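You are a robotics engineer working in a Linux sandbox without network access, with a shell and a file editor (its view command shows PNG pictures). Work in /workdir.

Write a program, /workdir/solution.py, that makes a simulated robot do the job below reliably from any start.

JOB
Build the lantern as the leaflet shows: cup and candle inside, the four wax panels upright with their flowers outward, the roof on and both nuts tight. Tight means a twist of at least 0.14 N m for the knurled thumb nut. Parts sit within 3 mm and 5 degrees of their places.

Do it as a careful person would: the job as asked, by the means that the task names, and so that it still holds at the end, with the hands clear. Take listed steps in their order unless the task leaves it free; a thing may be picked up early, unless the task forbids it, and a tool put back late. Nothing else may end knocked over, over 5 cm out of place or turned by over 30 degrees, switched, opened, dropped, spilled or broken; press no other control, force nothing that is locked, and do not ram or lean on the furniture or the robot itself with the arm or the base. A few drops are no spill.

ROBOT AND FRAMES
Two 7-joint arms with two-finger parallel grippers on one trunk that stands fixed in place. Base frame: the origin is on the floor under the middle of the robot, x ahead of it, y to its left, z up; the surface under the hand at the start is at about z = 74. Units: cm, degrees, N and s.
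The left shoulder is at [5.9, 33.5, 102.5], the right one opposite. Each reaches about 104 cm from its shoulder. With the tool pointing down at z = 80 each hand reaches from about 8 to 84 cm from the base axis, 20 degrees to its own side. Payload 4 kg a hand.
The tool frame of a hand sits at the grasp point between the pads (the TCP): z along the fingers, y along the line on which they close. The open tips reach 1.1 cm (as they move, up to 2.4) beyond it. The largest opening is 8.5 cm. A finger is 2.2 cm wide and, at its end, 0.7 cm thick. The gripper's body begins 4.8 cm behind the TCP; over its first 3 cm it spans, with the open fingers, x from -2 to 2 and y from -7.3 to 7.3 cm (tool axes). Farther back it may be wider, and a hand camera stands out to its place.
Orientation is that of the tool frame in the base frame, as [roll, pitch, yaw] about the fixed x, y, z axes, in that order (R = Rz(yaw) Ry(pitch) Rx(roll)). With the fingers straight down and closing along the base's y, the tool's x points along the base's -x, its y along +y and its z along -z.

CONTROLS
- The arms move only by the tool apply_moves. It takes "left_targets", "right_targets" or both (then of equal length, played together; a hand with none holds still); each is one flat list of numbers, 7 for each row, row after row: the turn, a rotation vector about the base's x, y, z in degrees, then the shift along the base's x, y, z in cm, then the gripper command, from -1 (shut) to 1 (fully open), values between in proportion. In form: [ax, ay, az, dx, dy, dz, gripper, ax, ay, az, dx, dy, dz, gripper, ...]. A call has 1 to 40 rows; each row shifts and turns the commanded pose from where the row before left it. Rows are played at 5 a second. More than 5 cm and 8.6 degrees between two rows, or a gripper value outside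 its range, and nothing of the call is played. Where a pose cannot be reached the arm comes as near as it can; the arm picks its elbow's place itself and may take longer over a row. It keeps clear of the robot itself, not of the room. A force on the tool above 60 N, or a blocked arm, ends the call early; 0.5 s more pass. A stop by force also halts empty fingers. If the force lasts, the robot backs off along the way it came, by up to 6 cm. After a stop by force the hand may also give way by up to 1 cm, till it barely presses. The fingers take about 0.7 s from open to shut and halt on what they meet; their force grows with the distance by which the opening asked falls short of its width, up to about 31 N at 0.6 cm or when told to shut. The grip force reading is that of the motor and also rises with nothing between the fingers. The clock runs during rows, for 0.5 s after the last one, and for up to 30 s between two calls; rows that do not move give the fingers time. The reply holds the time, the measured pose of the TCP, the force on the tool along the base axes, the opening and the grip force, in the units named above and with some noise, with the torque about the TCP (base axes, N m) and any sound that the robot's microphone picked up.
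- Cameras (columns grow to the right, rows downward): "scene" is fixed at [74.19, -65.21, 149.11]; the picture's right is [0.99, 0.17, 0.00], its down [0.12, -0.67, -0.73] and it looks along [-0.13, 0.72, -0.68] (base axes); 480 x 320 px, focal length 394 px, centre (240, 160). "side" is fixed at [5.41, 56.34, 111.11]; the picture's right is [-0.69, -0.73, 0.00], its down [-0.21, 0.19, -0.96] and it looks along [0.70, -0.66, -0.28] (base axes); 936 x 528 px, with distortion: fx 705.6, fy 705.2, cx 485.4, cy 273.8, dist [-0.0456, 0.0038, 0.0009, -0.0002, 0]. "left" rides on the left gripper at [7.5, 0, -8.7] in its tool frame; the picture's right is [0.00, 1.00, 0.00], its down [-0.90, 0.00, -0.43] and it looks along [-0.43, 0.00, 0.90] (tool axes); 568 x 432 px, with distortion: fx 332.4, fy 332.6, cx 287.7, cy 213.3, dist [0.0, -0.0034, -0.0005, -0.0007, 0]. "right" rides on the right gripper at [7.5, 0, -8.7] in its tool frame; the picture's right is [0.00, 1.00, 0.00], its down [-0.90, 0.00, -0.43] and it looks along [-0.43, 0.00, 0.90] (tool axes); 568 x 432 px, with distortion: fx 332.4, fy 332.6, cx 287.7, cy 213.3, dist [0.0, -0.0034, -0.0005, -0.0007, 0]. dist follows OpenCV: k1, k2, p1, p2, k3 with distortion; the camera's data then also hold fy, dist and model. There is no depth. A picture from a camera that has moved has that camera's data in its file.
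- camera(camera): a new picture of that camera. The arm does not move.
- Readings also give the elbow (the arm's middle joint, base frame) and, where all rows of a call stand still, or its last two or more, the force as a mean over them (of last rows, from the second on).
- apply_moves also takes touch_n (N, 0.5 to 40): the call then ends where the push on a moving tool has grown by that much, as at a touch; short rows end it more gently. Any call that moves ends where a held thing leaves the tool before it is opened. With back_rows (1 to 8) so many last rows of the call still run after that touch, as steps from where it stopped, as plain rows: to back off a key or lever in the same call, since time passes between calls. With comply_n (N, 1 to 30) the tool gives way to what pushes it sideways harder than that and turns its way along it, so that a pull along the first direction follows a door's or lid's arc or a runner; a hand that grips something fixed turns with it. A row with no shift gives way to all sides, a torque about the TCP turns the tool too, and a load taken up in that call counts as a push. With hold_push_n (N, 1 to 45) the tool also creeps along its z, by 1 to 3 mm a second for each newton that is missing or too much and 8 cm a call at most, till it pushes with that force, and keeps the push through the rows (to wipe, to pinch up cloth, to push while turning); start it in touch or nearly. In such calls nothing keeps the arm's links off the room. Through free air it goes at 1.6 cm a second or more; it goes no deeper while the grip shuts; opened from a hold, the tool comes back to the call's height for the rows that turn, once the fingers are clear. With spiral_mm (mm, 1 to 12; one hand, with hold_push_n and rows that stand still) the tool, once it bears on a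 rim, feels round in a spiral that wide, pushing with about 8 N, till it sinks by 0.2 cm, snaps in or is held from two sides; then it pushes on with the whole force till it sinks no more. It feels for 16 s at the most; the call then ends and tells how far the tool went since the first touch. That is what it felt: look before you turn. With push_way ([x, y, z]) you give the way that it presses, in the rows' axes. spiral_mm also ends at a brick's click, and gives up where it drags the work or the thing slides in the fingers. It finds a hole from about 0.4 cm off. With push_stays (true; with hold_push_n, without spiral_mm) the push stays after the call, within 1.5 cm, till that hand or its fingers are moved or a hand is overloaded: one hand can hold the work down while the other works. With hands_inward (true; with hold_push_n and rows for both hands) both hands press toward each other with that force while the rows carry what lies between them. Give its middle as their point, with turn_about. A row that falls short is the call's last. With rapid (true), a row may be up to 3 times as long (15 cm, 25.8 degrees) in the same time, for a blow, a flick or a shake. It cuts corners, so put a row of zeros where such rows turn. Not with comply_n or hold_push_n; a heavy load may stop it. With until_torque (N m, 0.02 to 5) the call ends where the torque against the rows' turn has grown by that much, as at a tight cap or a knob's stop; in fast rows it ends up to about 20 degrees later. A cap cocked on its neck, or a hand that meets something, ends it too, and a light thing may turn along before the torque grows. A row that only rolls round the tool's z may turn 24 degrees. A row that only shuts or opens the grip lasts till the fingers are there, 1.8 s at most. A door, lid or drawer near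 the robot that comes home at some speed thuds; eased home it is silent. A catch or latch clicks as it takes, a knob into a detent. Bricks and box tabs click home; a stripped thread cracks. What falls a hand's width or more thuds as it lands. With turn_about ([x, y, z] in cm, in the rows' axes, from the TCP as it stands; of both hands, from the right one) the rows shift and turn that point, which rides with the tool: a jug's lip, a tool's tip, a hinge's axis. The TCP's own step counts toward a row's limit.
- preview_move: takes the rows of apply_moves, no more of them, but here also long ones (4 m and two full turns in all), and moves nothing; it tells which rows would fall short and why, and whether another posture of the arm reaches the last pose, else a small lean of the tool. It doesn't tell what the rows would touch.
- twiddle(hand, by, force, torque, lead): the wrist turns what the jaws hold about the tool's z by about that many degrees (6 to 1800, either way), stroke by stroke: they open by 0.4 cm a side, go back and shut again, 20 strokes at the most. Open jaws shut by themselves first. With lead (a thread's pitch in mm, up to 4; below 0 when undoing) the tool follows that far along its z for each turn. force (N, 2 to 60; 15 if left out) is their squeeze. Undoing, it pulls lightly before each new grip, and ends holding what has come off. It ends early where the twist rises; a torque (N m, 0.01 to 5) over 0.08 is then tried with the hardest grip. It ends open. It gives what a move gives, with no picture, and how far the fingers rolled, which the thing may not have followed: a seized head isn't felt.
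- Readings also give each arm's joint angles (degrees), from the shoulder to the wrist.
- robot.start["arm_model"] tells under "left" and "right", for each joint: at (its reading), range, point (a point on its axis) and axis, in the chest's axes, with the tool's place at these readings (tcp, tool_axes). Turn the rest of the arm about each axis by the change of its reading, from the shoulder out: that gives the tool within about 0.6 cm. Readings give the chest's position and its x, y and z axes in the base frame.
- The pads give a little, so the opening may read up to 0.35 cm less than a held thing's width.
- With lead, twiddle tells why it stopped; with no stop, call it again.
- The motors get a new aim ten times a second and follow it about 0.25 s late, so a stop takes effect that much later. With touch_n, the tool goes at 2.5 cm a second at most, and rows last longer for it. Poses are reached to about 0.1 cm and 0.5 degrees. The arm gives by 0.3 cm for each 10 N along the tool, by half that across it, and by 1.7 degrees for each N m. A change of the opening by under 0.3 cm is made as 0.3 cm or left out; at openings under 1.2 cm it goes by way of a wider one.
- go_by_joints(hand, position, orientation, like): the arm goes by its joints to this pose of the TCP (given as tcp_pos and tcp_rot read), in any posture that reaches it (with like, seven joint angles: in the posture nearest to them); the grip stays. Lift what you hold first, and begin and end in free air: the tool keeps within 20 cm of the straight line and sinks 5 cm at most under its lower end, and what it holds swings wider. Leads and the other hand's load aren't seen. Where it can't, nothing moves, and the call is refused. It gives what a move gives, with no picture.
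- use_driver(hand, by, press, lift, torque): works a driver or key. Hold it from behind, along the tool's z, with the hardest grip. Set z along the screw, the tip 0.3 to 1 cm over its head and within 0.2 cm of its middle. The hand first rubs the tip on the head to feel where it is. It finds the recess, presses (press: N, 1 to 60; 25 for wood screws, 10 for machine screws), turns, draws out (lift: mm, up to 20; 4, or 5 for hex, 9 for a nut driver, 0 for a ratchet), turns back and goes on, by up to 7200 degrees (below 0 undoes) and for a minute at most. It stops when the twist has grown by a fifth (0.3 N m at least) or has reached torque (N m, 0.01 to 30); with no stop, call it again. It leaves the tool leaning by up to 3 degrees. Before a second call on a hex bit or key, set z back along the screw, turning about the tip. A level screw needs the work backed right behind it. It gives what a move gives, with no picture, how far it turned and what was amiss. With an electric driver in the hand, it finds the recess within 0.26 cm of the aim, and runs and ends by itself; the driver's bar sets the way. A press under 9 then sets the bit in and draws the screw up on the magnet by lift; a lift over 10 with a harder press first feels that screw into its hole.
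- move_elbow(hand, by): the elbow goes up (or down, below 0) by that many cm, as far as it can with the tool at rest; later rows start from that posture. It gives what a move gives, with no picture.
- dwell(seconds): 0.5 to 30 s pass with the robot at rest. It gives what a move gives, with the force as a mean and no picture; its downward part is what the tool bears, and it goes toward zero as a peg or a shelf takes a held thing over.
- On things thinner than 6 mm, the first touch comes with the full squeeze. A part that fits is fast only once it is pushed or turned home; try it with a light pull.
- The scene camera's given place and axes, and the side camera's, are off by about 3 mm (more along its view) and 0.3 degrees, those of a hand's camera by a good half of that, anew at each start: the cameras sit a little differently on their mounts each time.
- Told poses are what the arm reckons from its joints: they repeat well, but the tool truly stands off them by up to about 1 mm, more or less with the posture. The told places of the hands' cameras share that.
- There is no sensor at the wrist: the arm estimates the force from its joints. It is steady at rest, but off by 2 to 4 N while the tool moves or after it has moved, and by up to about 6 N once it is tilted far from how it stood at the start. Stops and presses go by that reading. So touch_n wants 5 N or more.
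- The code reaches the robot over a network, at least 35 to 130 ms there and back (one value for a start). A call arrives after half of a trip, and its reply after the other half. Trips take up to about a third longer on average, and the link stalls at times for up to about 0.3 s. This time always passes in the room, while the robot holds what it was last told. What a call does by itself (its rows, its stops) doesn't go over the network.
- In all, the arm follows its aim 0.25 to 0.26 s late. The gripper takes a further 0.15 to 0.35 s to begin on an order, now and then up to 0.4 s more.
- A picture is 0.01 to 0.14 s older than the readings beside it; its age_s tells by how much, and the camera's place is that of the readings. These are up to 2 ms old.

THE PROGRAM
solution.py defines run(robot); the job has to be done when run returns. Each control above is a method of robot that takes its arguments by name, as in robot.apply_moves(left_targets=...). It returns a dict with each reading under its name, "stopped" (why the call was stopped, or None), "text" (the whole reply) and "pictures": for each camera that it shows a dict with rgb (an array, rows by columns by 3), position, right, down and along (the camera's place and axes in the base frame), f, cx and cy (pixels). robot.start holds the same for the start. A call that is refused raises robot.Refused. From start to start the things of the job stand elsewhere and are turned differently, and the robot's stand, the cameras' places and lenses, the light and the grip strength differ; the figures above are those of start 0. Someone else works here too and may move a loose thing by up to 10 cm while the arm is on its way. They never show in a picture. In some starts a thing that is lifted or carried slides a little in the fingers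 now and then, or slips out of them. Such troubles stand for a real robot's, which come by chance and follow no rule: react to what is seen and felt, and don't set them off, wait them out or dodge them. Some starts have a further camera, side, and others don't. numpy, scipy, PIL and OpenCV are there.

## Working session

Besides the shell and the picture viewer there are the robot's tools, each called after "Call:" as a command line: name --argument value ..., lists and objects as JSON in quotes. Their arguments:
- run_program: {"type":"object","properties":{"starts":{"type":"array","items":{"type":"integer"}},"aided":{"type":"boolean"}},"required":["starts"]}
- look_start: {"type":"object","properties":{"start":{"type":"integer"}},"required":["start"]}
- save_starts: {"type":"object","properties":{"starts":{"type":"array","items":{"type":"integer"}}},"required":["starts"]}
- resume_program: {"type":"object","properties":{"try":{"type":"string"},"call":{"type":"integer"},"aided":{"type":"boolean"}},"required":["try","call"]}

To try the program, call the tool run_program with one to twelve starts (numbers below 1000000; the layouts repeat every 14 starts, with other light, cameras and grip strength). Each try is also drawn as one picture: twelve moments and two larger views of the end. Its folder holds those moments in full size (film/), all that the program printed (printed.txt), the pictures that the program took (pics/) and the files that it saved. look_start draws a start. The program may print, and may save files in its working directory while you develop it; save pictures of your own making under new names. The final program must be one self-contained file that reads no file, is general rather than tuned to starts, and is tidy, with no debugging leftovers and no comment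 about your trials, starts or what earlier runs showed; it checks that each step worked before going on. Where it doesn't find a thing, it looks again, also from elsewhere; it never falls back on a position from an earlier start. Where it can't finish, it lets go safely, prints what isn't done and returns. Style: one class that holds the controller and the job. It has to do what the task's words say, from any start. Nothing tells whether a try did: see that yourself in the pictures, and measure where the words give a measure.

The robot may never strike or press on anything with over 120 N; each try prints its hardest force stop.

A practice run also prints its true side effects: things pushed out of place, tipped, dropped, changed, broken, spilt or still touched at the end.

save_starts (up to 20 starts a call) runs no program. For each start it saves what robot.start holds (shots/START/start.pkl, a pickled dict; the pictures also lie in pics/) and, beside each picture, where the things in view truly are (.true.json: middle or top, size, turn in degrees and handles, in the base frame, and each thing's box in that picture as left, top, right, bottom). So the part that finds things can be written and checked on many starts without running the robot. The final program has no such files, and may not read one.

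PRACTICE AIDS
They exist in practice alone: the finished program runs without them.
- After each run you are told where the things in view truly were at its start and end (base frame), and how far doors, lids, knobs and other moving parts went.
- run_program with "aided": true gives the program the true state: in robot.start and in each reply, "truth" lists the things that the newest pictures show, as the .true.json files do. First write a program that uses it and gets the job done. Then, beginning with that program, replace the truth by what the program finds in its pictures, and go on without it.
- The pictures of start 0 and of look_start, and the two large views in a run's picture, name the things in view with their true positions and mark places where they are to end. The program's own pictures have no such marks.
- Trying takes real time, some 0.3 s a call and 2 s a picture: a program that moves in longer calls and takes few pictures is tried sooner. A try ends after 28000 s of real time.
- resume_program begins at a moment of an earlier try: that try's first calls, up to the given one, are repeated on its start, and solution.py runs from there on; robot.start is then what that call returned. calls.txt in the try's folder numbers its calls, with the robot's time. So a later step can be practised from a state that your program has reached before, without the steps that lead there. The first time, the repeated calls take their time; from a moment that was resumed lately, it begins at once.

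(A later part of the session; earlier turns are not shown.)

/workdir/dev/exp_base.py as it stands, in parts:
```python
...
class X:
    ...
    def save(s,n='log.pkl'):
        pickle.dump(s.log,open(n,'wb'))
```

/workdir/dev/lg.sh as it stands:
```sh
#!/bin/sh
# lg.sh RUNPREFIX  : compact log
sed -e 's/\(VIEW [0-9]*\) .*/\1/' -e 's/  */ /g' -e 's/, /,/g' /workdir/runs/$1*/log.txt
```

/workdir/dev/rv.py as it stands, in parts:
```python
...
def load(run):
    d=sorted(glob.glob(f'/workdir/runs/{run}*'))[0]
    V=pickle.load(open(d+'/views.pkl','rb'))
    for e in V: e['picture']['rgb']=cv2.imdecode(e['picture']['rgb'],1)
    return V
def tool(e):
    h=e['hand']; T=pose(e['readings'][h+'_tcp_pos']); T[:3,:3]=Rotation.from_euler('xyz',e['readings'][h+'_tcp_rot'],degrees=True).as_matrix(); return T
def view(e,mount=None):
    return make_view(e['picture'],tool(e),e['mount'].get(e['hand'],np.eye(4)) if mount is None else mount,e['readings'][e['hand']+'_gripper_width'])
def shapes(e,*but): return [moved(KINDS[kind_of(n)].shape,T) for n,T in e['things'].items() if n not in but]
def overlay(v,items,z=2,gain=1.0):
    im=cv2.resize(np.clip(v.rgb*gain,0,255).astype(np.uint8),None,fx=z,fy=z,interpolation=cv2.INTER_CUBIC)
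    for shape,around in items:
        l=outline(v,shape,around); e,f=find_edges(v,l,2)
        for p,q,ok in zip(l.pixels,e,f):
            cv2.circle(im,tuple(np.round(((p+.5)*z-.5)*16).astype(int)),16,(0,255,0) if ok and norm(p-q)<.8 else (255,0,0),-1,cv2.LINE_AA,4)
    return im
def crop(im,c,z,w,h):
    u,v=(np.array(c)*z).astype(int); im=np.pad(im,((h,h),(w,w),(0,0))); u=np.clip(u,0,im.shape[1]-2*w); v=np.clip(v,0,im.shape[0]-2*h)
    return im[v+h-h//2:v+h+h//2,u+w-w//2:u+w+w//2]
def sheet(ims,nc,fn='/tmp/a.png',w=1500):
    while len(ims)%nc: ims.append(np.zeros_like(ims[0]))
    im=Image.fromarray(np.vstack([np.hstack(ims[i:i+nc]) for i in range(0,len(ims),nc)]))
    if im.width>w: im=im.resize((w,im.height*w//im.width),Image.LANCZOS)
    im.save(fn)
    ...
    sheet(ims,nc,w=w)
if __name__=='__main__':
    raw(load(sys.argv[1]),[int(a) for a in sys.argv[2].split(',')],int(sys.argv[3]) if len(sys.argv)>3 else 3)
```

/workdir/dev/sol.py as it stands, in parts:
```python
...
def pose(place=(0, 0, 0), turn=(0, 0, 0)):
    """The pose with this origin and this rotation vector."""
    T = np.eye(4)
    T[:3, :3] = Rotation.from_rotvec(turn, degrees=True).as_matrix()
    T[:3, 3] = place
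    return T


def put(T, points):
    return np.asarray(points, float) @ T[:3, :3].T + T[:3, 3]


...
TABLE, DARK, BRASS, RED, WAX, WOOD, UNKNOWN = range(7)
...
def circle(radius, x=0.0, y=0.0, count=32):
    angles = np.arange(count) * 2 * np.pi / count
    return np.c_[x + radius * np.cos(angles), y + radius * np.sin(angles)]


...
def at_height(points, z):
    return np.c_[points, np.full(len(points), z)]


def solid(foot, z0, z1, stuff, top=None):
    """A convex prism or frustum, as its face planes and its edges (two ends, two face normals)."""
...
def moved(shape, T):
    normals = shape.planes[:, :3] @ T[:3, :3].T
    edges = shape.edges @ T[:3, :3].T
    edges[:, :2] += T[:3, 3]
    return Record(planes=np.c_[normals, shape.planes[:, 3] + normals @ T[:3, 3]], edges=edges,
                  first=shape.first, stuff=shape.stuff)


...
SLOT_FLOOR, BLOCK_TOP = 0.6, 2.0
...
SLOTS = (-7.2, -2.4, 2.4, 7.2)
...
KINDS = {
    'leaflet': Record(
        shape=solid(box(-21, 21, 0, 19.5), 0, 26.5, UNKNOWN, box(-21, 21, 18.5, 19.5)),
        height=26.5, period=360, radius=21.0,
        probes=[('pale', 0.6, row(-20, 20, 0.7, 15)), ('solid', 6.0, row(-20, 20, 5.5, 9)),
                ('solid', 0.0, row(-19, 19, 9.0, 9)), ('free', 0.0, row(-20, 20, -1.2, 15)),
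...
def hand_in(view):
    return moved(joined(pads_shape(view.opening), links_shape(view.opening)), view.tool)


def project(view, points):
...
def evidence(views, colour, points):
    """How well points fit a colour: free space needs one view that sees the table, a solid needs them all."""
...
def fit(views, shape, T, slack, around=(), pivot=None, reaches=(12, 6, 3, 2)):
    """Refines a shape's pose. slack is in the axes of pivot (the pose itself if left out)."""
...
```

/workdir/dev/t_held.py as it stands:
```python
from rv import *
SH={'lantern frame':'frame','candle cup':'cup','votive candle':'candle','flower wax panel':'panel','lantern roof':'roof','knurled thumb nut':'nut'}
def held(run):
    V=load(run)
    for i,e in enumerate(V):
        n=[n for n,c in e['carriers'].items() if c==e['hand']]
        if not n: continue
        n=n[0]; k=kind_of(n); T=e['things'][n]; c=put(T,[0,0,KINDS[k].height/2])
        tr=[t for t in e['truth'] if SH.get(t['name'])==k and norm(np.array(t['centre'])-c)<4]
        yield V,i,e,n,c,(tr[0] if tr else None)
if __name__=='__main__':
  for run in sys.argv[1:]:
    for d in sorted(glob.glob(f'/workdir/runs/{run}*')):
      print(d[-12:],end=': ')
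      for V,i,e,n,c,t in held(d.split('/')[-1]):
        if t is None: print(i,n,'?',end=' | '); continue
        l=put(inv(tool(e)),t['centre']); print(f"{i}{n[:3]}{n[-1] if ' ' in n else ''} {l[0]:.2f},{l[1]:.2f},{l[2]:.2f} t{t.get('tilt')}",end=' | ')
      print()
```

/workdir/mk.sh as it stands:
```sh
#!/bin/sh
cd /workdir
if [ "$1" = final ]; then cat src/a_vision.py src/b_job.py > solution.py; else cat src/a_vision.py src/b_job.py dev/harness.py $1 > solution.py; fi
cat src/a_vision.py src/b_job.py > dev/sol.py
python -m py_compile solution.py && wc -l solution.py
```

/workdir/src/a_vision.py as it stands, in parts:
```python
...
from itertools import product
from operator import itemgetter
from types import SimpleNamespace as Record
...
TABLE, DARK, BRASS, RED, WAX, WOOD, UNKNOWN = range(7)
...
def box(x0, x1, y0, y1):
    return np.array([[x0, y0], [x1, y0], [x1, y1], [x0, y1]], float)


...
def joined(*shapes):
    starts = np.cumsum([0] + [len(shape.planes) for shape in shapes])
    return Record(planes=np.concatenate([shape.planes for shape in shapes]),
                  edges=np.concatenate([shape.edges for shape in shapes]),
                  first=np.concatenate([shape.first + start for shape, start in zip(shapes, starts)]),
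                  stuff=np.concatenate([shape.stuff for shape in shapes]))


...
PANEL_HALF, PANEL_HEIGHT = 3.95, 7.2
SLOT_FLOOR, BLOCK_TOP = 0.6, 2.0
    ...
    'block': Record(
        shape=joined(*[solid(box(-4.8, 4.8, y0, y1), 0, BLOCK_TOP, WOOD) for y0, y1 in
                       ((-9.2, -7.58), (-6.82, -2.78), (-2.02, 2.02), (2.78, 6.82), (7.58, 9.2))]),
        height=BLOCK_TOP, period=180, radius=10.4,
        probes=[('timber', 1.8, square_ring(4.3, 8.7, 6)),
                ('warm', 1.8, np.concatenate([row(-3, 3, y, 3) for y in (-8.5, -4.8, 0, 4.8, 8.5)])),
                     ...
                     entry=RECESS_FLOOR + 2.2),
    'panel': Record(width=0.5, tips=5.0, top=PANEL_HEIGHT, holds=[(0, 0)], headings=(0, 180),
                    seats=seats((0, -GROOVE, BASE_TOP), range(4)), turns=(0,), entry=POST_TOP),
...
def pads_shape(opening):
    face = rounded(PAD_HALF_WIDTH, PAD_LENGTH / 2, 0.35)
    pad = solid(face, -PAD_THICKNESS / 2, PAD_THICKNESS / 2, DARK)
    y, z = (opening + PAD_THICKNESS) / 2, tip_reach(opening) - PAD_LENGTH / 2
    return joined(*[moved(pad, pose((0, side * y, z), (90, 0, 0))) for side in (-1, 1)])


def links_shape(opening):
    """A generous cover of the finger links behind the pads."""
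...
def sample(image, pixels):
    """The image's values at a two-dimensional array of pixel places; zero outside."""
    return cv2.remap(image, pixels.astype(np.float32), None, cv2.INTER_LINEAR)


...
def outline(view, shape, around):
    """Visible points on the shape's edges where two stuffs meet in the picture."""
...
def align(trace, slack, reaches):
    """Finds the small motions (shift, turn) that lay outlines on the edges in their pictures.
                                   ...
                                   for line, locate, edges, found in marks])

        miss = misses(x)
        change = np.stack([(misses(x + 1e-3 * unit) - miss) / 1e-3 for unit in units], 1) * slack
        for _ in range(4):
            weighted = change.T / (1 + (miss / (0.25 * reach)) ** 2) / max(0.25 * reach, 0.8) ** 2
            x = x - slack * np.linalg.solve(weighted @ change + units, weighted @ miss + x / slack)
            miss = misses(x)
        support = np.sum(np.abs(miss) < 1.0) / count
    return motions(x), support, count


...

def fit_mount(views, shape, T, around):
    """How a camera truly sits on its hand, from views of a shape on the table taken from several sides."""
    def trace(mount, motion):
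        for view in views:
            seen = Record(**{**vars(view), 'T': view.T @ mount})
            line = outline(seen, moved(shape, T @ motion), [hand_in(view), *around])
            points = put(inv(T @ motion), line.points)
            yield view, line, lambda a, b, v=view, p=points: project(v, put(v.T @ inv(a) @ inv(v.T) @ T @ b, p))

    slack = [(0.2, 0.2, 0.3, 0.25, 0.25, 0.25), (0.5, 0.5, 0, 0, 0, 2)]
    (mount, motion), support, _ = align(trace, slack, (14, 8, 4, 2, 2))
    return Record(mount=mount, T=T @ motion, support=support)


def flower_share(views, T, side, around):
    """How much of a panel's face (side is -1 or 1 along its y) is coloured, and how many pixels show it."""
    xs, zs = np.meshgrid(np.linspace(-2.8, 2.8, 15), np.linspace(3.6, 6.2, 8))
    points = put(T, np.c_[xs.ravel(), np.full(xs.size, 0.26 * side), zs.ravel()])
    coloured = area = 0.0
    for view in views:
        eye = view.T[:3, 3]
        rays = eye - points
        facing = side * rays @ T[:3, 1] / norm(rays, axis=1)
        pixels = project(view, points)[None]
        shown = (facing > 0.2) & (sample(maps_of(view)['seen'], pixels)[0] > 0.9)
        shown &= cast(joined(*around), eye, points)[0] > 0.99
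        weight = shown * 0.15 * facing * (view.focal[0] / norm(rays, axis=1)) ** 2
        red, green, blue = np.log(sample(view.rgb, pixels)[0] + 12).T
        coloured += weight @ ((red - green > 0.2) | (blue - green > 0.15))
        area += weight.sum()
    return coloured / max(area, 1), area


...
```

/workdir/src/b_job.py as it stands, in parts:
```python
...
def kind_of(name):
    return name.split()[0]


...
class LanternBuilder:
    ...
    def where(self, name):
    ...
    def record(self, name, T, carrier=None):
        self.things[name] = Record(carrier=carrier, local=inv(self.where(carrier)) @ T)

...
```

View /workdir/start0/pics/000_scene.png

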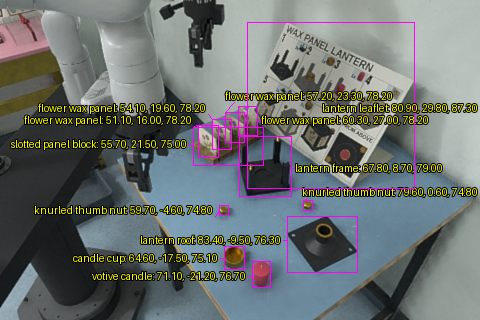

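```bash
cd /workdir && for r in 211 215 217 210; do echo == $r; dev/lg.sh 014_start$r | grep -B4 -A3 'left the tool' | cut -c1-260; done; python dev/t_held.py 014 2>&1 | cut -c1-1500
```

```text
== 211
 #88 apply l n1 t156.4 p[45.68,6.59,82.41] r[180.0,0.0,-36.8] F[0.3,0.1,-0.5] w2.09 g0.1 J3,7 -11.4,-5.4 
 #89 apply l n1 t157.2 p[45.73,6.58,82.01] r[180.0,0.0,-36.8] F[0.4,-0.8,0.2] w2.09 g0.1 J3,7 -11.3,-5.4 
 #90 apply l n1 t158.5 p[45.73,6.58,82.01] r[180.0,0.0,-36.8] F[0.5,-0.8,0.3] w0.52 g22.4 J3,7 -11.3,-5.4 
 > seat left frame <[0. 4.4 1.4] y180.0 t0.0>
 #91 apply l n12 t160.4 p[48.02,3.64,93.4] r[-179.9,0.2,-38.7] F[-1.1,-0.1,-0.2] w0.0 g20.3 J3,7 -13.3,-2.8 stopped in row 7 (left hand): the held thing left the tool; the commanded pose is now the measured one L<[48. 3.67 85.99] y-38.9 t0.2>
 ! seat: the panel 4 slipped out of the fingers
 ! install: the panel 4 slipped out of the fingers
 > survey
== 215
 #109 apply r n1 t173.2 p[46.31,7.48,82.37] r[-179.8,-0.3,117.1] F[-0.1,-0.5,0.0] w2.08 g0.1 J3,7 -29.1,54.3 
 #110 apply r n1 t174.0 p[46.32,7.48,81.93] r[-179.8,-0.3,117.1] F[0.2,-0.3,0.7] w2.08 g0.0 J3,7 -28.9,54.2 
 #111 apply r n1 t175.2 p[46.32,7.48,81.95] r[-179.8,-0.3,117.2] F[0.3,-0.4,1.0] w0.48 g39.8 J3,7 -28.9,54.2 
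 > seat right frame <[ 0. -4.4 1.4] y0.0 t0.0>
 #112 apply r n24 t176.6 p[46.3,7.38,91.27] r[-179.8,-0.3,117.1] F[0.9,-1.0,-0.7] w0.0 g34.8 J3,7 -31.2,56.9 stopped in row 5 (right hand): the held thing left the tool; the commanded pose is now the measured one L<[46.33 7.32 83.92] y-62.8 t0.0>
 ! seat: the panel 3 slipped out of the fingers
 ! install: the panel 3 slipped out of the fingers
 > survey
== 217
 #92 apply l n1 t164.6 p[47.14,15.69,82.37] r[179.9,-0.2,-54.5] F[1.0,1.0,1.3] w2.07 g0.0 J3,7 -15.4,19.9 
 #93 apply l n1 t165.4 p[47.18,15.62,82.07] r[179.9,-0.2,-54.5] F[-1.2,0.6,3.1] w2.07 g0.0 J3,7 -15.2,19.8 
 #94 apply l n1 t166.7 p[47.19,15.62,82.08] r[179.9,-0.2,-54.5] F[-1.1,0.7,3.3] w0.48 g39.7 J3,7 -15.2,19.8 
 > seat left frame <[ 4.4 -0. 1.4] y90.0 t0.0>
 #95 apply l n13 t168.0 p[47.18,15.64,92.07] r[-180.0,-0.4,-54.5] F[0.2,2.1,-0.5] w0.0 g34.2 J3,7 -18.1,23.0 stopped in row 5 (left hand): the held thing left the tool; the commanded pose is now the measured one L<[47.18 15.66 84.59] y-54.7 t0.2>
 ! seat: the panel 4 slipped out of the fingers
 ! install: the panel 4 slipped out of the fingers
 > survey
== 210
 #304 VIEW 60
 fit panel sup 0.79 n 91 d [ 0.02 -0.02 0.02] r [-0.05 -0.07 -0.02] -> <[57.08 23.3 84.71] y-39.2 t0.3>
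 fit block sup 0.58 n 358 d [ 0.03 -0.03 -0. ] r [-0. -0. -0.05] -> <[55.64 21.46 74. ] y140.4 t0.0>
 #305 apply l n1 t515.4 p[57.07,23.49,92.67] r[-179.6,-1.8,-39.1] F[1.2,-0.5,-1.8] w0.48 g36.7 J3,7 -11.4,23.4 L<[57.19 23.42 84.41] y-39.1 t0.2>
 #306 apply l n15 t517.0 p[57.09,23.52,89.97] r[-179.6,-1.8,-39.1] F[1.5,-0.8,-0.1] w0.0 g32.5 J3,7 -11.2,23.1 stopped in row 6 (left hand): the held thing left the tool; the commanded pose is now the measured one L<[57.21 23.45 81.71] y-39.1 t0.2>
 ! seat: the panel 2 slipped out of the fingers
 ! put_back: the panel 2 slipped out of the fingers
END ['cup','candle','panel 4','panel 3'] cpu 13.853655200999999 {'frame': '<[62.35 8.33 74. ] y47.9 t0.0>','cup': '<[62.35 8.33 74.9 ] y-42.1 t0.0>','leaflet': '<[74.4 22.8 74. ] y-39.0 t0.0>','block': '<[55.64 21.46 74. ] y140.4 t0.0>','roof': '<[83.58 -9.46 
014_start210: 19cup 0.14,0.03,1.75 t0 | 36can 0.12,-0.03,2.05 t0 | 40pan4 0.01,-0.03,3.84 t0 | 44pan3 0.07,-0.01,3.82 t0 | 48pan2 -0.00,0.01,4.24 t0 | 49pan2 -0.01,0.06,4.91 t0 | 50pan2 -0.19,-0.01,4.86 t4 | 51pan2 -0.10,-0.00,4.75 t2 | 52pan2 -0.16,-0.00,4.77 t1 | 53pan2 -0.14,0.00,4.81 t1 | 54pan2 -0.15,-0.01,4.76 t1 | 55pan2 -0.12,0.03,4.82 t1 | 56pan2 -0.13,-0.07,4.79 t2 | 57pan2 -0.09,-0.01,4.75 t2 | 58pan2 -0.19,-0.01,4.79 t2 | 59pan2 -0.10,-0.09,4.79 t2 | 60pan2 -0.14,0.02,4.77 t1 | 
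014_start211: 14cup 0.02,0.01,1.88 t0 | 18can 0.08,0.07,1.97 t0 | 28pan4 -0.05,-0.12,3.86 t0 | 32pan3 -0.02,0.01,3.77 t0 | 36pan2 -0.10,0.02,4.28 t1 | 37pan2 -0.06,-0.04,4.27 t0 | 38pan2 0.11,-0.02,4.54 t1 | 39pan2 0.10,0.02,4.54 t1 | 40pan2 0.09,0.01,4.59 t1 | 41pan2 0.17,-0.03,4.50 t1 | 42pan2 0.20,-0.14,4.51 t1 | 49pan2 -0.10,0.05,3.85 t0 | 53pan1 -0.02,-0.14,4.37 t0 | 54pan1 -0.10,-0.11,4.39 t0 | 55pan1 -0.02,-0.15,4.44 t1 | 56pan1 -0.08,-0.08,4.90 t1 | 57pan1 -0.12,-0.07,4.84 t0 | 58pan1 -0.11,-0.19,4.92 t1 | 59pan1 -0.01,0.05,4.85 t1 | 60pan1 -0.04,0.16,4.83 t1 | 61pan1 -0.06,0.11,4.82 t1 | 62pan1 0.00,0.12,4.82 t1 | 63pan1 -0.09,0.06,5.16 t1 | 64pan1 -0.07,0.12,5.25 t1 | 
014_start213: 14cup 0.08,-0.05,1.90 t0 | 18can 0.04,-0.08,1.96 t0 | 22pan4 0.03,-0.08,3.83 t0 | 26pan3 -0.00,-0.01,3.90 t0 | 30pan2 -0.03,-0.01,3.84 t0 | 34pan1 0.03,0.10,3.90 t0 | 40roo 0.02,-0.01,2.41 t0 | 41roo 0.01,-0.06,2.37 t0 | 45nut2 0.08,0.02,2.01 t0 | 58nut1 0.06,0.06,5.11 t0 | 59nut1 0.04,0.04,4.75 t0 | 60nut1 0.08,0.04,4.69 t0 | 61nut1 0.02,-0.02,4.66 t0 | 62nut1 0.02,-0.03,4.76 t0 | 63nut1 0.02,0.05,4.70 t0 | 76nut1 0.02,0.02,5.15 t0 | 77nut1 0.05,0.07,4.64 t0 | 78nut1 0.18,0.14,4.67 t0 | 79nut1 0.08,0.08,4.74 t0 | 80nut1 0.15,0.02,4.71 t0 | 81nut1 0.15,-0.05,4.72 t0 | 
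014_start214: 
014_start215: 11cup 0.05,-0.01,1.92 t0 | 17can 0.06,0.04,2.04 t1 | 21pan4 -0.02,-0.03,3.77 t0 | 
014_start217: 17cup 0.03,0.06,1.81 t0 | 21can 0.03,0.01,2.36 t0 | 37pan3 -0.04,0.00,3.82 t0 | 41pan2 0.02,0.01,3.85 t0 | 42pan2 0.10,0.02,4.37 t3 | 43pan2 0.07,0.09,4.37 t2 | 44pan2 0.12,0.02,4.40 t2 | 45pan2 0.00,0.03,4.83 t3 | 46pan2 0.06,0.07,4.81 t2 | 47pan2 -0.06,-0.04,5.39 t2 | 48pan2 -0.01,0.04,5.36 t2 | 49pan2 -0.03,-0.03,5.34 t2 | 50pan2 -0.02,-0.07,5.32 t1 | 51pan2 -0.01,0.00,5.31 t1 | 52pan2 -0.03,0.07,5.34 t1 | 53pan2 -0.06,-0.05,5.32 t1 | 
```

```bash
cd /workdir && ls -la --time-style=full-iso runs/014_start210 runs/014_start217 runs/013_start198 | head -50; cat > dev/t_prof.py <<'E'
from t_held import *
ims=[]
for run in ['009_start16','009_start3','009_start6','010_start199','014_start210','014_start211','014_start213','014_start215','014_start217']:
    k=0; last=None
    try: L=list(held(run))
    except Exception as ex: print(run,ex); continue
    for V,i,e,n,c,t in L:
        if kind_of(n)!='panel' or n==last: continue
        last=n; k+=1
        if k>3: break
        v=view(e); im=np.clip(v.rgb,0,255).astype(np.uint8)[100:432,262:314].copy()
        ims.append(im)
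print(len(ims))
im=np.hstack(ims); im=cv2.resize(im,None,fx=1.5,fy=1.5,interpolation=cv2.INTER_CUBIC); Image.fromarray(im).save('/tmp/a.png'); print(im.shape)
E
cd dev && python t_prof.py
```

```text
runs/013_start198:
total 1252
drwxr-xr-x  4 agent agent    4096 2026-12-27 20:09:18.124041535 +0000 .
drwxr-xr-x 34 agent agent    4096 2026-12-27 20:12:36.052048769 +0000 ..
-rw-r--r--  1 agent agent    5506 1970-01-01 00:00:00.000000000 +0000 calls.txt
drwxr-xr-x  2 agent agent    4096 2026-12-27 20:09:18.112041534 +0000 film
-rw-r--r--  1 agent agent 1180516 1970-01-01 00:00:00.000000000 +0000 film.png
-rw-r--r--  1 agent agent    2558 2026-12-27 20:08:50.887622462 +0000 log.txt
drwxr-xr-x  2 agent agent    4096 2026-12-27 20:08:51.743240251 +0000 pics
-rw-r--r--  1 agent agent     928 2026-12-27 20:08:51.752040571 +0000 printed.txt
-rw-r--r--  1 agent agent   64117 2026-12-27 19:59:54.873476601 +0000 solution.py

runs/014_start210:
total 23708
drwxr-xr-x  4 agent agent     4096 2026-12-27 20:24:02.120073844 +0000 .
drwxr-xr-x 34 agent agent     4096 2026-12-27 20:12:36.052048769 +0000 ..
-rw-r--r--  1 agent agent     6885 1970-01-01 00:00:00.000000000 +0000 calls.txt
drwxr-xr-x  2 agent agent     4096 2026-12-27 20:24:02.084073843 +0000 film
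-rw-r--r--  1 agent agent  1514696 1970-01-01 00:00:00.000000000 +0000 film.png
-rw-r--r--  1 agent agent    66514 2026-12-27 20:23:31.107937007 +0000 log.txt
drwxr-xr-x  2 agent agent     4096 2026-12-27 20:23:26.941509346 +0000 pics
-rw-r--r--  1 agent agent      264 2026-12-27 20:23:31.107937007 +0000 printed.txt
-rw-r--r--  1 agent agent    63471 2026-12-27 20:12:36.057736271 +0000 solution.py
-rw-r--r--  1 agent agent 22589789 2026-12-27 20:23:31.616072729 +0000 views.pkl

runs/014_start217:
total 19916
drwxr-xr-x  4 agent agent     4096 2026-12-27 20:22:04.232069535 +0000 .
drwxr-xr-x 34 agent agent     4096 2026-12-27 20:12:36.052048769 +0000 ..
-rw-r--r--  1 agent agent     5671 1970-01-01 00:00:00.000000000 +0000 calls.txt
drwxr-xr-x  2 agent agent     4096 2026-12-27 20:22:04.204069534 +0000 film
-rw-r--r--  1 agent agent  1493817 1970-01-01 00:00:00.000000000 +0000 film.png
-rw-r--r--  1 agent agent    55956 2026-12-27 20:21:26.688068163 +0000 log.txt
drwxr-xr-x  2 agent agent     4096 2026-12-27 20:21:26.556154851 +0000 pics
-rw-r--r--  1 agent agent      270 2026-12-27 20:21:26.684068163 +0000 printed.txt
-rw-r--r--  1 agent agent    63471 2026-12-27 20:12:01.487629382 +0000 solution.py
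-rw-r--r--  1 agent agent 18743012 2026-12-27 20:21:27.164068181 +0000 views.pkl
12
(498, 936, 3)
```

View /tmp/a.png

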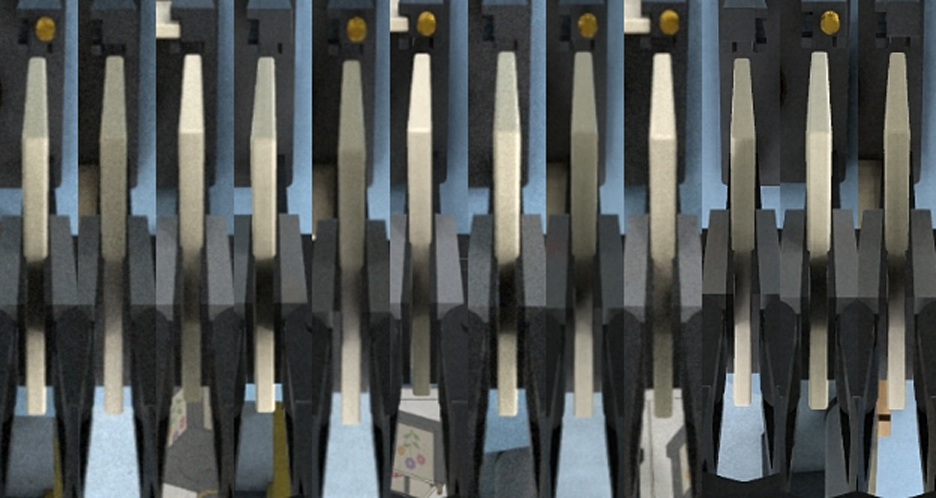

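```bash
cd /workdir && dev/lg.sh 014_start214 | grep -B2 -A1 'fit cup' | cut -c1-170 | sed -n 1,14p; dev/lg.sh 014_start217 | grep -B3 'fit block' | grep -E 'VIEW|block' | cut -c1-150 | tail -22
```

```text
 fit block sup 0.50 n 605 d [0.06 0.1 0. ] r [-0. -0. -2.45] -> <[51.66 18.9 74. ] y132.6 t0.0>
 fit roof sup 0.70 n 313 d [ 0.07 -0.15 0. ] r [-0. -0. 0.19] -> <[90.87 -4.95 74. ] y70.2 t0.0>
 fit cup sup 0.45 n 110 d [-0.1 -0.15 -0. ] r [ 0. -0. -0.] -> <[65.9 -8.55 74. ] y-0.0 t0.0>
 fit candle sup 0.54 n 80 d [ 0.06 0.09 -0. ] r [-0. 0. -0.] -> <[74.86 -3.11 74. ] y-0.0 t0.0>
--
 fit block sup 0.54 n 1025 d [ 0.13 0.01 -0. ] r [-0. 0. -2.62] -> <[51.73 18.81 74. ] y132.4 t0.0>
 fit roof sup 0.68 n 663 d [ 0.17 -0.1 0. ] r [0. 0. 0.38] -> <[90.97 -4.9 74. ] y70.4 t0.0>
 fit cup sup 0.40 n 256 d [-0.1 -0.12 0. ] r [ 0. -0. 0.] -> <[65.9 -8.52 74. ] y0.0 t0.0>
 fit candle sup 0.55 n 194 d [ 0.12 0.11 -0. ] r [0. 0. 0.] -> <[74.92 -3.09 74. ] y0.0 t0.0>
--
 #50 apply r n1 t109.0 p[65.97,-8.57,81.36] r[179.8,0.0,29.8] F[0.5,0.2,0.5] w6.05 g0.1 J3,7 -8.1,3.6 
 #51 VIEW 15
 fit cup sup 0.57 n 109 d [-0.09 -0.1 0. ] r [ 0. -0. 0.] -> <[65.81 -8.63 74. ] y0.0 t0.0>
 #52 apply r n2 t110.2 p[65.81,-8.62,79.89] r[-179.8,-0.2,30.3] F[1.3,0.6,1.3] w6.05 g0.1 J3,7 -8.3,4.2 
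 #11 VIEW 3
 fit block sup 0.47 n 649 d [-0.02 -0.02 -0. ] r [ 0. 0. -0.3] -> <[53.18 19.58 74. ] y124.7 t0.0>
 #25 VIEW 9
 fit block sup 0.48 n 1040 d [-0.04 0.02 -0. ] r [-0. 0. -0.02] -> <[53.16 19.62 74. ] y125.0 t0.0>
 #106 VIEW 28
 fit block sup 0.44 n 645 d [ 0.31 -0.2 -0. ] r [-0. 0. 5.11] -> <[53.11 19.8 74. ] y125.1 t0.0>
 #120 VIEW 34
 fit block sup 0.47 n 1026 d [-0.06 0.22 0. ] r [-0. 0. 0.26] -> <[53.14 19.82 74. ] y125.3 t0.0>
 #210 VIEW 47
 fit block sup 0.42 n 320 d [-0.11 0.03 -0. ] r [-0. 0. 0.19] -> <[53.03 19.85 74. ] y125.4 t0.0>
 #212 VIEW 48
 fit block sup 0.57 n 345 d [-0.08 -0. -0. ] r [-0. 0. 0.01] -> <[53.06 19.82 74. ] y125.3 t0.0>
 #220 VIEW 49
 fit block sup 0.55 n 331 d [-0.05 -0.05 -0. ] r [ 0. 0. -0.1] -> <[53.01 19.77 74. ] y125.2 t0.0>
 #228 VIEW 50
 fit block sup 0.55 n 313 d [-0.06 0.04 -0. ] r [-0. 0. 0.06] -> <[52.95 19.8 74. ] y125.2 t0.0>
 #236 VIEW 51
 fit block sup 0.56 n 347 d [ 0.03 -0.05 -0. ] r [-0. 0. -0.07] -> <[52.98 19.75 74. ] y125.2 t0.0>
 #244 VIEW 52
 fit block sup 0.56 n 339 d [-0.04 0. -0. ] r [ 0. 0. -0.1] -> <[52.95 19.76 74. ] y125.1 t0.0>
 #254 VIEW 53
 fit block sup 0.49 n 285 d [-0.11 -0.06 -0. ] r [ 0. -0. 0.08] -> <[52.84 19.69 74. ] y125.1 t0.0>
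```

```bash
cd /workdir/dev && cat > t_ov.py <<'E'
from rv import *
def one(run,i,name,z=2,w=760,h=560):
    V=load(run); e=V[i]; v=view(e); k=KINDS[kind_of(name)]
    m=fit([v],k.shape,e['things'][name],np.array([.5,.5,0,0,0,2*(k.period>0)]),shapes(e,name))
    print(run,i,name,m.support,m.count,m.T[:3,3])
    im=overlay(v,[(moved(k.shape,m.T),[hand_in(v),*shapes(e,name)])],z)
    return crop(im,project(v,put(m.T,[0,0,k.height/2])),z,w,h)
if __name__=='__main__':
    sheet([one('014_start214',16,'cup',3),one('014_start217',53,'block',1.6)],2)
E
python t_ov.py
```

```text
014_start214 16 cup 0.4107142857142857 112 [65.787 -8.699 74.   ]
014_start217 53 block 0.5017921146953405 279 [52.836 19.692 74.   ]
```

View /tmp/a.png

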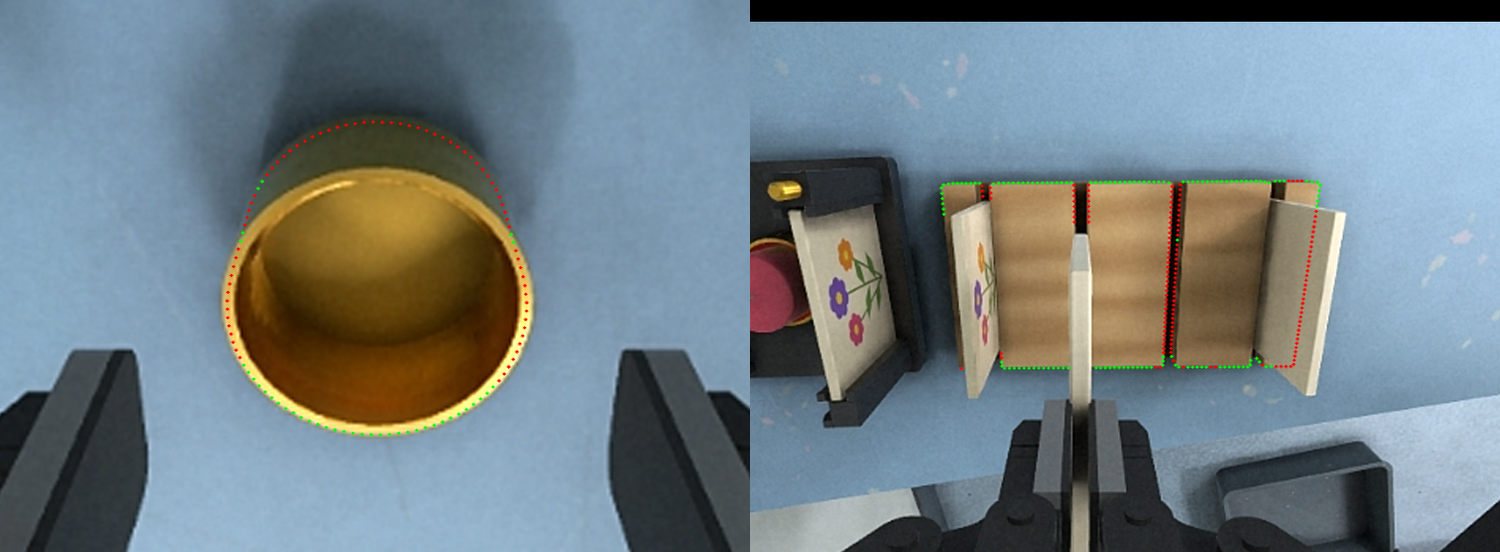

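```bash
cd /workdir && sed -n '/^CAMERA/,/^def links_shape/p' src/a_vision.py; grep -n -A14 'def calibrate' dev/b_job_old.py; cat > dev/t_pad2.py <<'E'
from rv import *
for d in sorted(glob.glob('/workdir/runs/01[04]*')):
    try: V=load(d.split('/')[-1])
    except Exception: continue
    for hand in ('left','right'):
        full=V[-1]['mount'].get(hand)
        out=[]
        for e in [e for e in V[:4] if e['hand']==hand]:
            v=view(e,np.eye(4))
            def trace(mount):
                seen=Record(**{**vars(v),'T':v.T@mount})
                line=outline(seen,moved(pads_shape(v.opening),v.tool),[moved(links_shape(v.opening),v.tool)])
                yield v,line,lambda a:project(v,put(v.T@inv(a)@inv(v.T),line.points))
            (m,),sup,n=align(trace,[(0.2,0.2,0.3,0.2,0.2,0.2)],(14,8,4,2))
            # error at a point 16 cm ahead
            p=np.array([0,0,16.])
            out.append(f"s{sup:.2f} n{n} {put(m,p)-p}")
        print(d[-3:],hand,*out,'| full',None if full is None else put(full,p)-p)
E
cd dev && python t_pad2.py
```

```text
CAMERA = pose((7.5, 0, -8.7)) @ pose(turn=(0, -25.48, 0)) @ pose(turn=(0, 0, 90))
FULL_OPENING = 8.5
PAD_LENGTH, PAD_HALF_WIDTH, PAD_THICKNESS = 3.75, 1.1, 0.7


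def tip_reach(opening):
    """How far the finger tips reach beyond the TCP; they advance as the linkage shuts."""
    return np.sqrt(32.66 - (opening / 2 - 0.5) ** 2) - 3.3


def pads_shape(opening):
    face = rounded(PAD_HALF_WIDTH, PAD_LENGTH / 2, 0.35)
    pad = solid(face, -PAD_THICKNESS / 2, PAD_THICKNESS / 2, DARK)
    y, z = (opening + PAD_THICKNESS) / 2, tip_reach(opening) - PAD_LENGTH / 2
    return joined(*[moved(pad, pose((0, side * y, z), (90, 0, 0))) for side in (-1, 1)])


def links_shape(opening):
194:    def calibrate(self, hand, views):
195-        """Finds how the hand's camera sits on its mount and corrects the views."""
196-        mount, support = fit_mount(views)
197-        if support > 0.3:
198-            self.mount[hand] = mount
199-        for view in views:
200-            view.T = view.tool @ CAMERA @ self.mount[hand]
201-
202-    def sight(self, views, name, slack, least=0.5, pivot=None):
203-        """Refines a thing's pose and tells whether it shows about where it is thought to be."""
204-        kind = KINDS[kind_of(name)]
205-        slack = np.array(slack, float) * [1, 1, 1, 1, 1, kind.period > 0]
206-        match = fit(views, kind.shape, self.where(name), slack, self.shapes(name), pivot)
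207-        if match.support >= least:
208-            self.record(name, match.T, self.things[name].carrier)
198 left s0.83 n99 [-0.134  0.221 -0.48 ] s0.68 n100 [-0.119  0.233 -0.484] | full [-0.147  0.197 -0.435]
198 right s0.70 n104 [ 0.058 -0.051 -0.171] s0.62 n104 [ 0.084 -0.048 -0.1  ] | full [ 0.046 -0.051 -0.125]
199 left s0.81 n107 [ 0.126 -0.156  0.088] s0.66 n106 [ 0.124 -0.174  0.026] | full None
199 right s0.70 n106 [-0.157  0.111  0.059] s0.74 n106 [-0.155  0.105  0.05 ] | full None
210 left s0.72 n104 [ 0.069 -0.005 -0.175] s0.88 n104 [ 0.05   0.026 -0.136] | full [ 0.066  0.004 -0.223]
210 right s0.58 n102 [-0.111  0.206 -0.204] s0.89 n104 [-0.087  0.217 -0.111] | full None
211 left s0.69 n103 [ 0.205  0.01  -0.331] s0.93 n101 [ 0.194  0.019 -0.276] | full [ 0.204  0.035 -0.321]
211 right s0.68 n104 [-0.039 -0.121 -0.191] s0.76 n106 [ 0.006 -0.127 -0.074] | full [-0.027 -0.133 -0.123]
213 left s0.83 n108 [-0.011  0.05   0.038] s0.69 n108 [-0.014  0.081  0.042] | full [-0.004  0.059  0.011]
213 right s0.70 n109 [0.019 0.057 0.185] s0.71 n108 [0.021 0.04  0.169] | full [0.04  0.096 0.184]
214 left s0.72 n102 [-0.05   0.1   -0.239] s0.89 n102 [-0.06   0.128 -0.193] | full [-0.058  0.089 -0.17 ]
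214 right s0.53 n106 [-0.129 -0.33  -0.031] s0.89 n106 [-0.094 -0.26   0.149] | full None
215 left s0.65 n102 [-0.007  0.063 -0.082] s0.50 n102 [ 0.021  0.25  -0.344] | full None
215 right s0.84 n96 [-0.052  0.12  -0.624] s0.66 n96 [-0.048  0.103 -0.665] | full [-0.037  0.071 -0.561]
217 left s0.58 n102 [-0.009  0.145 -0.2  ] s0.96 n102 [-0.011  0.157 -0.153] | full [-0.006  0.166 -0.173]
217 right s0.43 n108 [0.063 0.163 0.247] s0.96 n102 [-0.115  0.022 -0.234] | full None
```

```bash
cd /workdir/dev && cat > t_sz.py <<'E'
from rv import *
import collections
S_=collections.defaultdict(set)
for f in glob.glob('/workdir/shots/*/*.true.json')+glob.glob('/workdir/shots/*/pics/*.true.json'):
    d=json.load(open(f)); d=d['things'] if isinstance(d,dict) else d
    for t in d: S_[t['name']].add((tuple(t['size']),t['centre'][2]))
for k,v in S_.items(): print(k,v)
for d in sorted(glob.glob('/workdir/runs/01[04]*')):
    try: V=load(d.split('/')[-1])
    except Exception: continue
    for i,e in enumerate(V):
        if 'cup' not in e['things'] or e['carriers']['cup'] is not None: continue
        T=e['things']['cup']
        if norm(tool(e)[:3,3]-T[:3,3])>9: continue
        mt=V[-1]['mount'].get(e['hand']); v=view(e,mt)
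        res=[]
        for r in (2.2,2.23,2.26,2.29):
            m=fit([v],solid(circle(r),0,2.2,BRASS),T,(.5,.5,0,0,0,0),shapes(e,'cup')); res.append(m.support)
        m=fit([v],KINDS['cup'].shape,T,(.5,.5,.5,0,0,0),shapes(e,'cup'))
        print(d[-3:],i,e['hand'],mt is not None,np.array(res),f'{m.support:.2f} z {m.T[2,3]:.2f}', 'f',e['picture']['f'])
E
python t_sz.py
```

```text
lantern frame {((11.4, 11.4, 10.0), 79.0)}
candle cup {((4.4, 4.4, 2.2), 75.1)}
votive candle {((3.6, 3.6, 5.4), 76.7)}
flower wax panel {((7.9, 0.5, 7.2), 78.2)}
lantern roof {((11.6, 11.6, 4.6), 76.3)}
knurled thumb nut {((2.1, 2.1, 1.7), 74.8)}
slotted panel block {((9.6, 18.4, 2.0), 75.0)}
lantern leaflet {((42.0, 19.3, 26.5), 87.3)}
198 10 left True [0.858 0.704 0.343 0.315] 0.86 z 73.99 f 332.4
198 11 left True [0.865 0.676 0.378 0.324] 0.86 z 73.97 f 332.4
210 15 right False [0.587 0.442 0.356 0.327] 0.48 z 73.33 f 332.4
210 16 right False [0.66  0.415 0.349 0.311] 0.76 z 73.83 f 332.4
210 17 left True [0.868 0.796 0.528 0.361] 0.84 z 74.09 f 332.4
210 18 left True [0.829 0.82  0.441 0.286] 0.84 z 74.07 f 332.4
211 12 right True [0.87  0.843 0.5   0.294] 0.84 z 74.07 f 332.4
211 13 right True [0.821 0.821 0.464 0.348] 0.82 z 74.08 f 332.4
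213 12 right True [0.845 0.782 0.411 0.38 ] 0.85 z 74.05 f 332.4
213 13 right True [0.878 0.848 0.464 0.366] 0.88 z 74.06 f 332.4
214 15 right False [0.569 0.89  0.872 0.505] 0.87 z 74.26 f 332.4
214 16 right False [0.411 0.75  0.848 0.812] 0.87 z 74.31 f 332.4
214 27 right False [0.541 0.881 0.844 0.624] 0.85 z 74.26 f 332.4
214 28 right False [0.438 0.768 0.848 0.804] 0.85 z 74.30 f 332.4
214 39 right False [0.491 0.87  0.88  0.611] 0.87 z 74.28 f 332.4
215 7 right True [0.777 0.67  0.437 0.379] 0.61 z 73.80 f 332.4
215 8 right True [0.8   0.702 0.433 0.337] 0.76 z 74.04 f 332.4
215 9 right True [0.906 0.841 0.398 0.343] 0.91 z 74.00 f 332.4
215 10 right True [0.9   0.855 0.409 0.345] 0.88 z 74.03 f 332.4
217 15 left True [0.935 0.908 0.427 0.376] 0.94 z 74.00 f 332.4
217 16 left True [0.918 0.845 0.391 0.327] 0.92 z 74.00 f 332.4
```

```bash
cd /workdir/dev && cat > t_fp.py <<'E'
from rv import *
def builder(e):
    b=object.__new__(LanternBuilder); b.things={}; b.done=[]; b.readings=e['readings']; b.mount=e['mount']
    for n,T in e['things'].items():
        if e['carriers'][n] is None: b.record(n,T)
    for n,T in e['things'].items():
        if e['carriers'][n] is not None: b.record(n,T,e['carriers'][n])
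    return b
if __name__=='__main__':
  for run,a,z in (('014_start217',25,35),('014_start215',25,29)):
    V=load(run); views=[view(e) for e in V[a:z]]; b=builder(V[z])
    print(run,{n:b.where(n)[:3,3] for n in b.things if 'panel' in n})
    print([(t['centre'],t['yaw'],t.get('tilt')) for t in V[z-1]['truth']+V[a]['truth'] if 'wax' in t['name']])
    slots=[b.where('block')@pose((0,y,SLOT_FLOOR)) for y in SLOTS]
    colour,zz,points=KINDS['panel'].probes[0]
    for T in slots:
        print(T[:3,3],[round(evidence(vs,colour,put(T,at_height(points,zz))[None]).mean(),2) for vs in (views[:4],views)])
E
python t_fp.py; cd ..; dev/lg.sh 014_start215 | grep -E 'survey|VIEW' | tr '\n' ' ' | cut -c1-900
```

```text
014_start217 {'panel 1': array([59.021, 23.977, 74.6  ]), 'panel 2': array([55.101, 21.206, 74.6  ]), 'panel 3': array([51.182, 18.435, 74.6  ])}
[([47.0, 15.5, 78.2], -55.0, 4), ([51.1, 18.4, 78.2], -55.0, 0), ([55.0, 21.2, 78.2], -55.0, 0), ([59.0, 23.9, 78.2], -55.0, 0), ([47.0, 15.5, 78.2], -55.0, 4), ([51.1, 18.4, 78.2], -55.0, 0), ([55.0, 21.2, 78.2], -55.0, 0), ([59.0, 23.9, 78.2], -55.0, 0)]
[59.021 23.977 74.6  ] [np.float32(1.0), np.float32(1.0)]
[55.101 21.206 74.6  ] [np.float32(0.94), np.float32(0.98)]
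[51.182 18.435 74.6  ] [np.float32(1.0), np.float32(1.0)]
[47.262 15.664 74.6  ] [np.float32(0.74), np.float32(0.45)]
014_start215 {'panel 4': array([54.528, -4.257, 75.4  ]), 'panel 1': array([54.8  , 11.706, 74.6  ]), 'panel 2': array([50.545,  9.485, 74.6  ]), 'panel 3': array([46.29 ,  7.264, 74.6  ])}
[([54.5, -4.3, 79.0], -104.0, 0), ([46.1, 7.4, 78.2], -63.0, 4), ([50.6, 9.5, 78.2], -63.0, 0), ([54.8, 11.8, 78.2], -62.0, 0), ([54.5, -4.3, 79.0], -104.0, 0), ([46.1, 7.4, 78.2], -63.0, 4), ([50.6, 9.5, 78.2], -63.0, 0), ([54.8, 11.8, 78.2], -62.0, 0)]
[54.8   11.706 74.6  ] [np.float32(1.0), np.float32(1.0)]
[50.545  9.485 74.6  ] [np.float32(1.0), np.float32(1.0)]
[46.29   7.264 74.6  ] [np.float32(0.97), np.float32(0.97)]
[42.034  5.043 74.6  ] [np.float32(0.0), np.float32(0.0)]
 > survey  #6 VIEW 0  #8 VIEW 1  #11 VIEW 2  #13 VIEW 3  #15 VIEW 4  #17 VIEW 5  #19 VIEW 6  #22 VIEW 7  #24 VIEW 8  #34 VIEW 9  #36 VIEW 10  #42 VIEW 11  #50 VIEW 12  #53 VIEW 13  #55 VIEW 14  #65 VIEW 15  #67 VIEW 16  #73 VIEW 17  #82 VIEW 18  #85 VIEW 19  #87 VIEW 20  #93 VIEW 21  #103 VIEW 22  #105 VIEW 23  #107 VIEW 24  > survey  #115 VIEW 25  #117 VIEW 26  #121 VIEW 27  #123 VIEW 28  #126 VIEW 29  > survey  #129 VIEW 30  #131 VIEW 31  #135 VIEW 32  #137 VIEW 33  #140 VIEW 34 
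```

```bash
cd /workdir && cp src/a_vision.py dev/a_v2.py && cp src/b_job.py dev/b_v2.py && python - <<'E'
import re
p='src/a_vision.py'; s=open(p).read()
def rep(a,b):
    global s
    assert s.count(a)==1,(a,s.count(a)); s=s.replace(a,b)
rep("from operator import itemgetter","from operator import attrgetter, itemgetter")
rep("""        shape=joined(*[solid(box(-4.8, 4.8, y0, y1), 0, BLOCK_TOP, WOOD) for y0, y1 in
                       ((-9.2, -7.58), (-6.82, -2.78), (-2.02, 2.02), (2.78, 6.82), (7.58, 9.2))]),
""","""        shape=joined(*[solid(box(-4.8, 4.8, y0, y1), 0, BLOCK_TOP, WOOD) for y0, y1 in
                       ((-9.2, -7.5), (-6.9, -2.7), (-2.1, 2.1), (2.7, 6.9), (7.5, 9.2))],
                     solid(box(-4.7, 4.7, -9.0, 9.0), 0, BLOCK_TOP - 0.02, DARK)),
""")
rep("support = np.sum(np.abs(miss) < 1.0) / count","support = np.sum(np.exp(-miss ** 2 / 2)) / count")
rep('''def fit_mount(views, shape, T, around):
    """How a camera truly sits on its hand, from views of a shape on the table taken from several sides."""''','''def best_fit(views, shape, starts, slack, around, pivot=None):
    return max((fit(views, shape, T, slack, around, pivot) for T in starts), key=attrgetter('support'))


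def fit_mount(views, shape, T, slack, around=()):
    """How a camera truly sits on its hand, from views of a shape whose own pose has this slack."""''')
rep("""    slack = [(0.2, 0.2, 0.3, 0.25, 0.25, 0.25), (0.5, 0.5, 0, 0, 0, 2)]
    (mount, motion), support, _ = align(trace, slack, (14, 8, 4, 2, 2))
""","""    (mount, motion), support, _ = align(trace, [(0.2, 0.2, 0.3, 0.25, 0.25, 0.25), slack], (14, 8, 4, 2, 2))
""")
rep('''def flower_share(''','''def panel_slide(view, T):
    """How far a held panel is below this pose. Seen edge-on, it ends at the first sharp step beyond the pads."""
    drops = np.arange(1.6, -0.6, -0.02)
    far = -PANEL_HALF * np.sign(T[:3, 0] @ (view.T[:3, 3] - T[:3, 3]))
    corners = put(T, [[(far, y, PANEL_HEIGHT - drop) for drop in drops] for y in np.linspace(-0.15, 0.15, 7)])
    profile = np.log(sample(view.rgb, project(view, corners)).mean(0) + 12)
    sharp, broad = [gaussian_filter1d(profile, width, 0, 1, mode='nearest') for width in (2, 6)]
    steps = norm(sharp - broad, axis=1)
    first = np.argmax(steps > min(0.5 * steps.max(), 0.008))
    return drops[first + steps[first:first + 12].argmax()]


def flower_share(''')
rep("'panel': Record(width=0.5, tips=5.0,","'panel': Record(width=0.5, tips=4.6,")
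open(p,'w').write(s)
E
./mk.sh && cd dev && cat > t_slide.py <<'E'
from t_held import *
rows=[]
for d in sorted(glob.glob('/workdir/runs/01[04]*'))+glob.glob('/workdir/runs/00[89]*'):
    try: L=list(held(d.split('/')[-1]))
    except Exception: continue
    out=[]
    for V,i,e,n,c,t in L:
        if kind_of(n)!='panel' or t is None: continue
        v=view(e); T=e['things'][n]; pads=v.tool@pose((0,0,1.2))
        T=fit([v],KINDS['panel'].shape,T,(0.05,0.1,0,0.3,1.5,0.3),shapes(e,n),pads).T
        s=panel_slide(v,T); true=put(T,[0,0,3.6])[2]-t['centre'][2]
        out.append(f'{s-true:.2f}' + ('!%d'%i if abs(s-true)>.15 else ''))
    print(d[-8:],*out)
E
python t_slide.py
```

```text
1260 solution.py
start198 0.06 1.28!24 0.11 0.05
start199
start210 0.05 0.01 0.77!48 -0.16!49 -0.12 0.75!51 -0.01 -0.07 0.00 -0.07 1.20!56 0.15 1.25!58 -0.02 0.02
start211 0.01 -0.02 0.03 0.17!37 0.03 0.03 -0.01 0.07 0.06 0.03 -0.01 -0.02 -0.06 -0.12 -0.06 -0.12 -0.03 -0.05 0.04 0.06 0.07 -0.05
start213 0.01 0.03 -0.03 -0.02
start214
start215 0.10
start217 0.08 0.02 0.06 0.05 0.01 0.02 0.05 0.02 0.04 0.06 0.09 0.12 0.10 -0.00
9_start3
_start16
9_start2
9_start6
```

```bash
cd /workdir/dev && cat > t_slide2.py <<'E'
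from t_held import *
ims=[]
for run,idx in (('010_start198',[24]),('014_start210',[48,49,51,52,56,58]),('014_start211',[37,56])):
    V=load(run)
    for i in idx:
        e=V[i]; n=[n for n,c in e['carriers'].items() if c==e['hand']][0]
        v=view(e); T=e['things'][n]; pads=v.tool@pose((0,0,1.2))
        T=fit([v],KINDS['panel'].shape,T,(0.05,0.1,0,0.3,1.5,0.3),shapes(e,n),pads).T
        s=panel_slide(v,T); far=-PANEL_HALF*np.sign(T[:3,0]@(v.T[:3,3]-T[:3,3]))
        p=project(v,put(T,[far,0,7.2-s]))
        im=cv2.resize(np.clip(v.rgb*1.3,0,255).astype(np.uint8)[290:410,268:308],None,fx=4,fy=4,interpolation=cv2.INTER_CUBIC)
        y=int((p[1]+.5-290)*4); cv2.line(im,(0,y),(30,y),(255,0,0),2); ims.append(im)
sheet(ims,9)
E
python t_slide2.py
```

```text
(no output)
```

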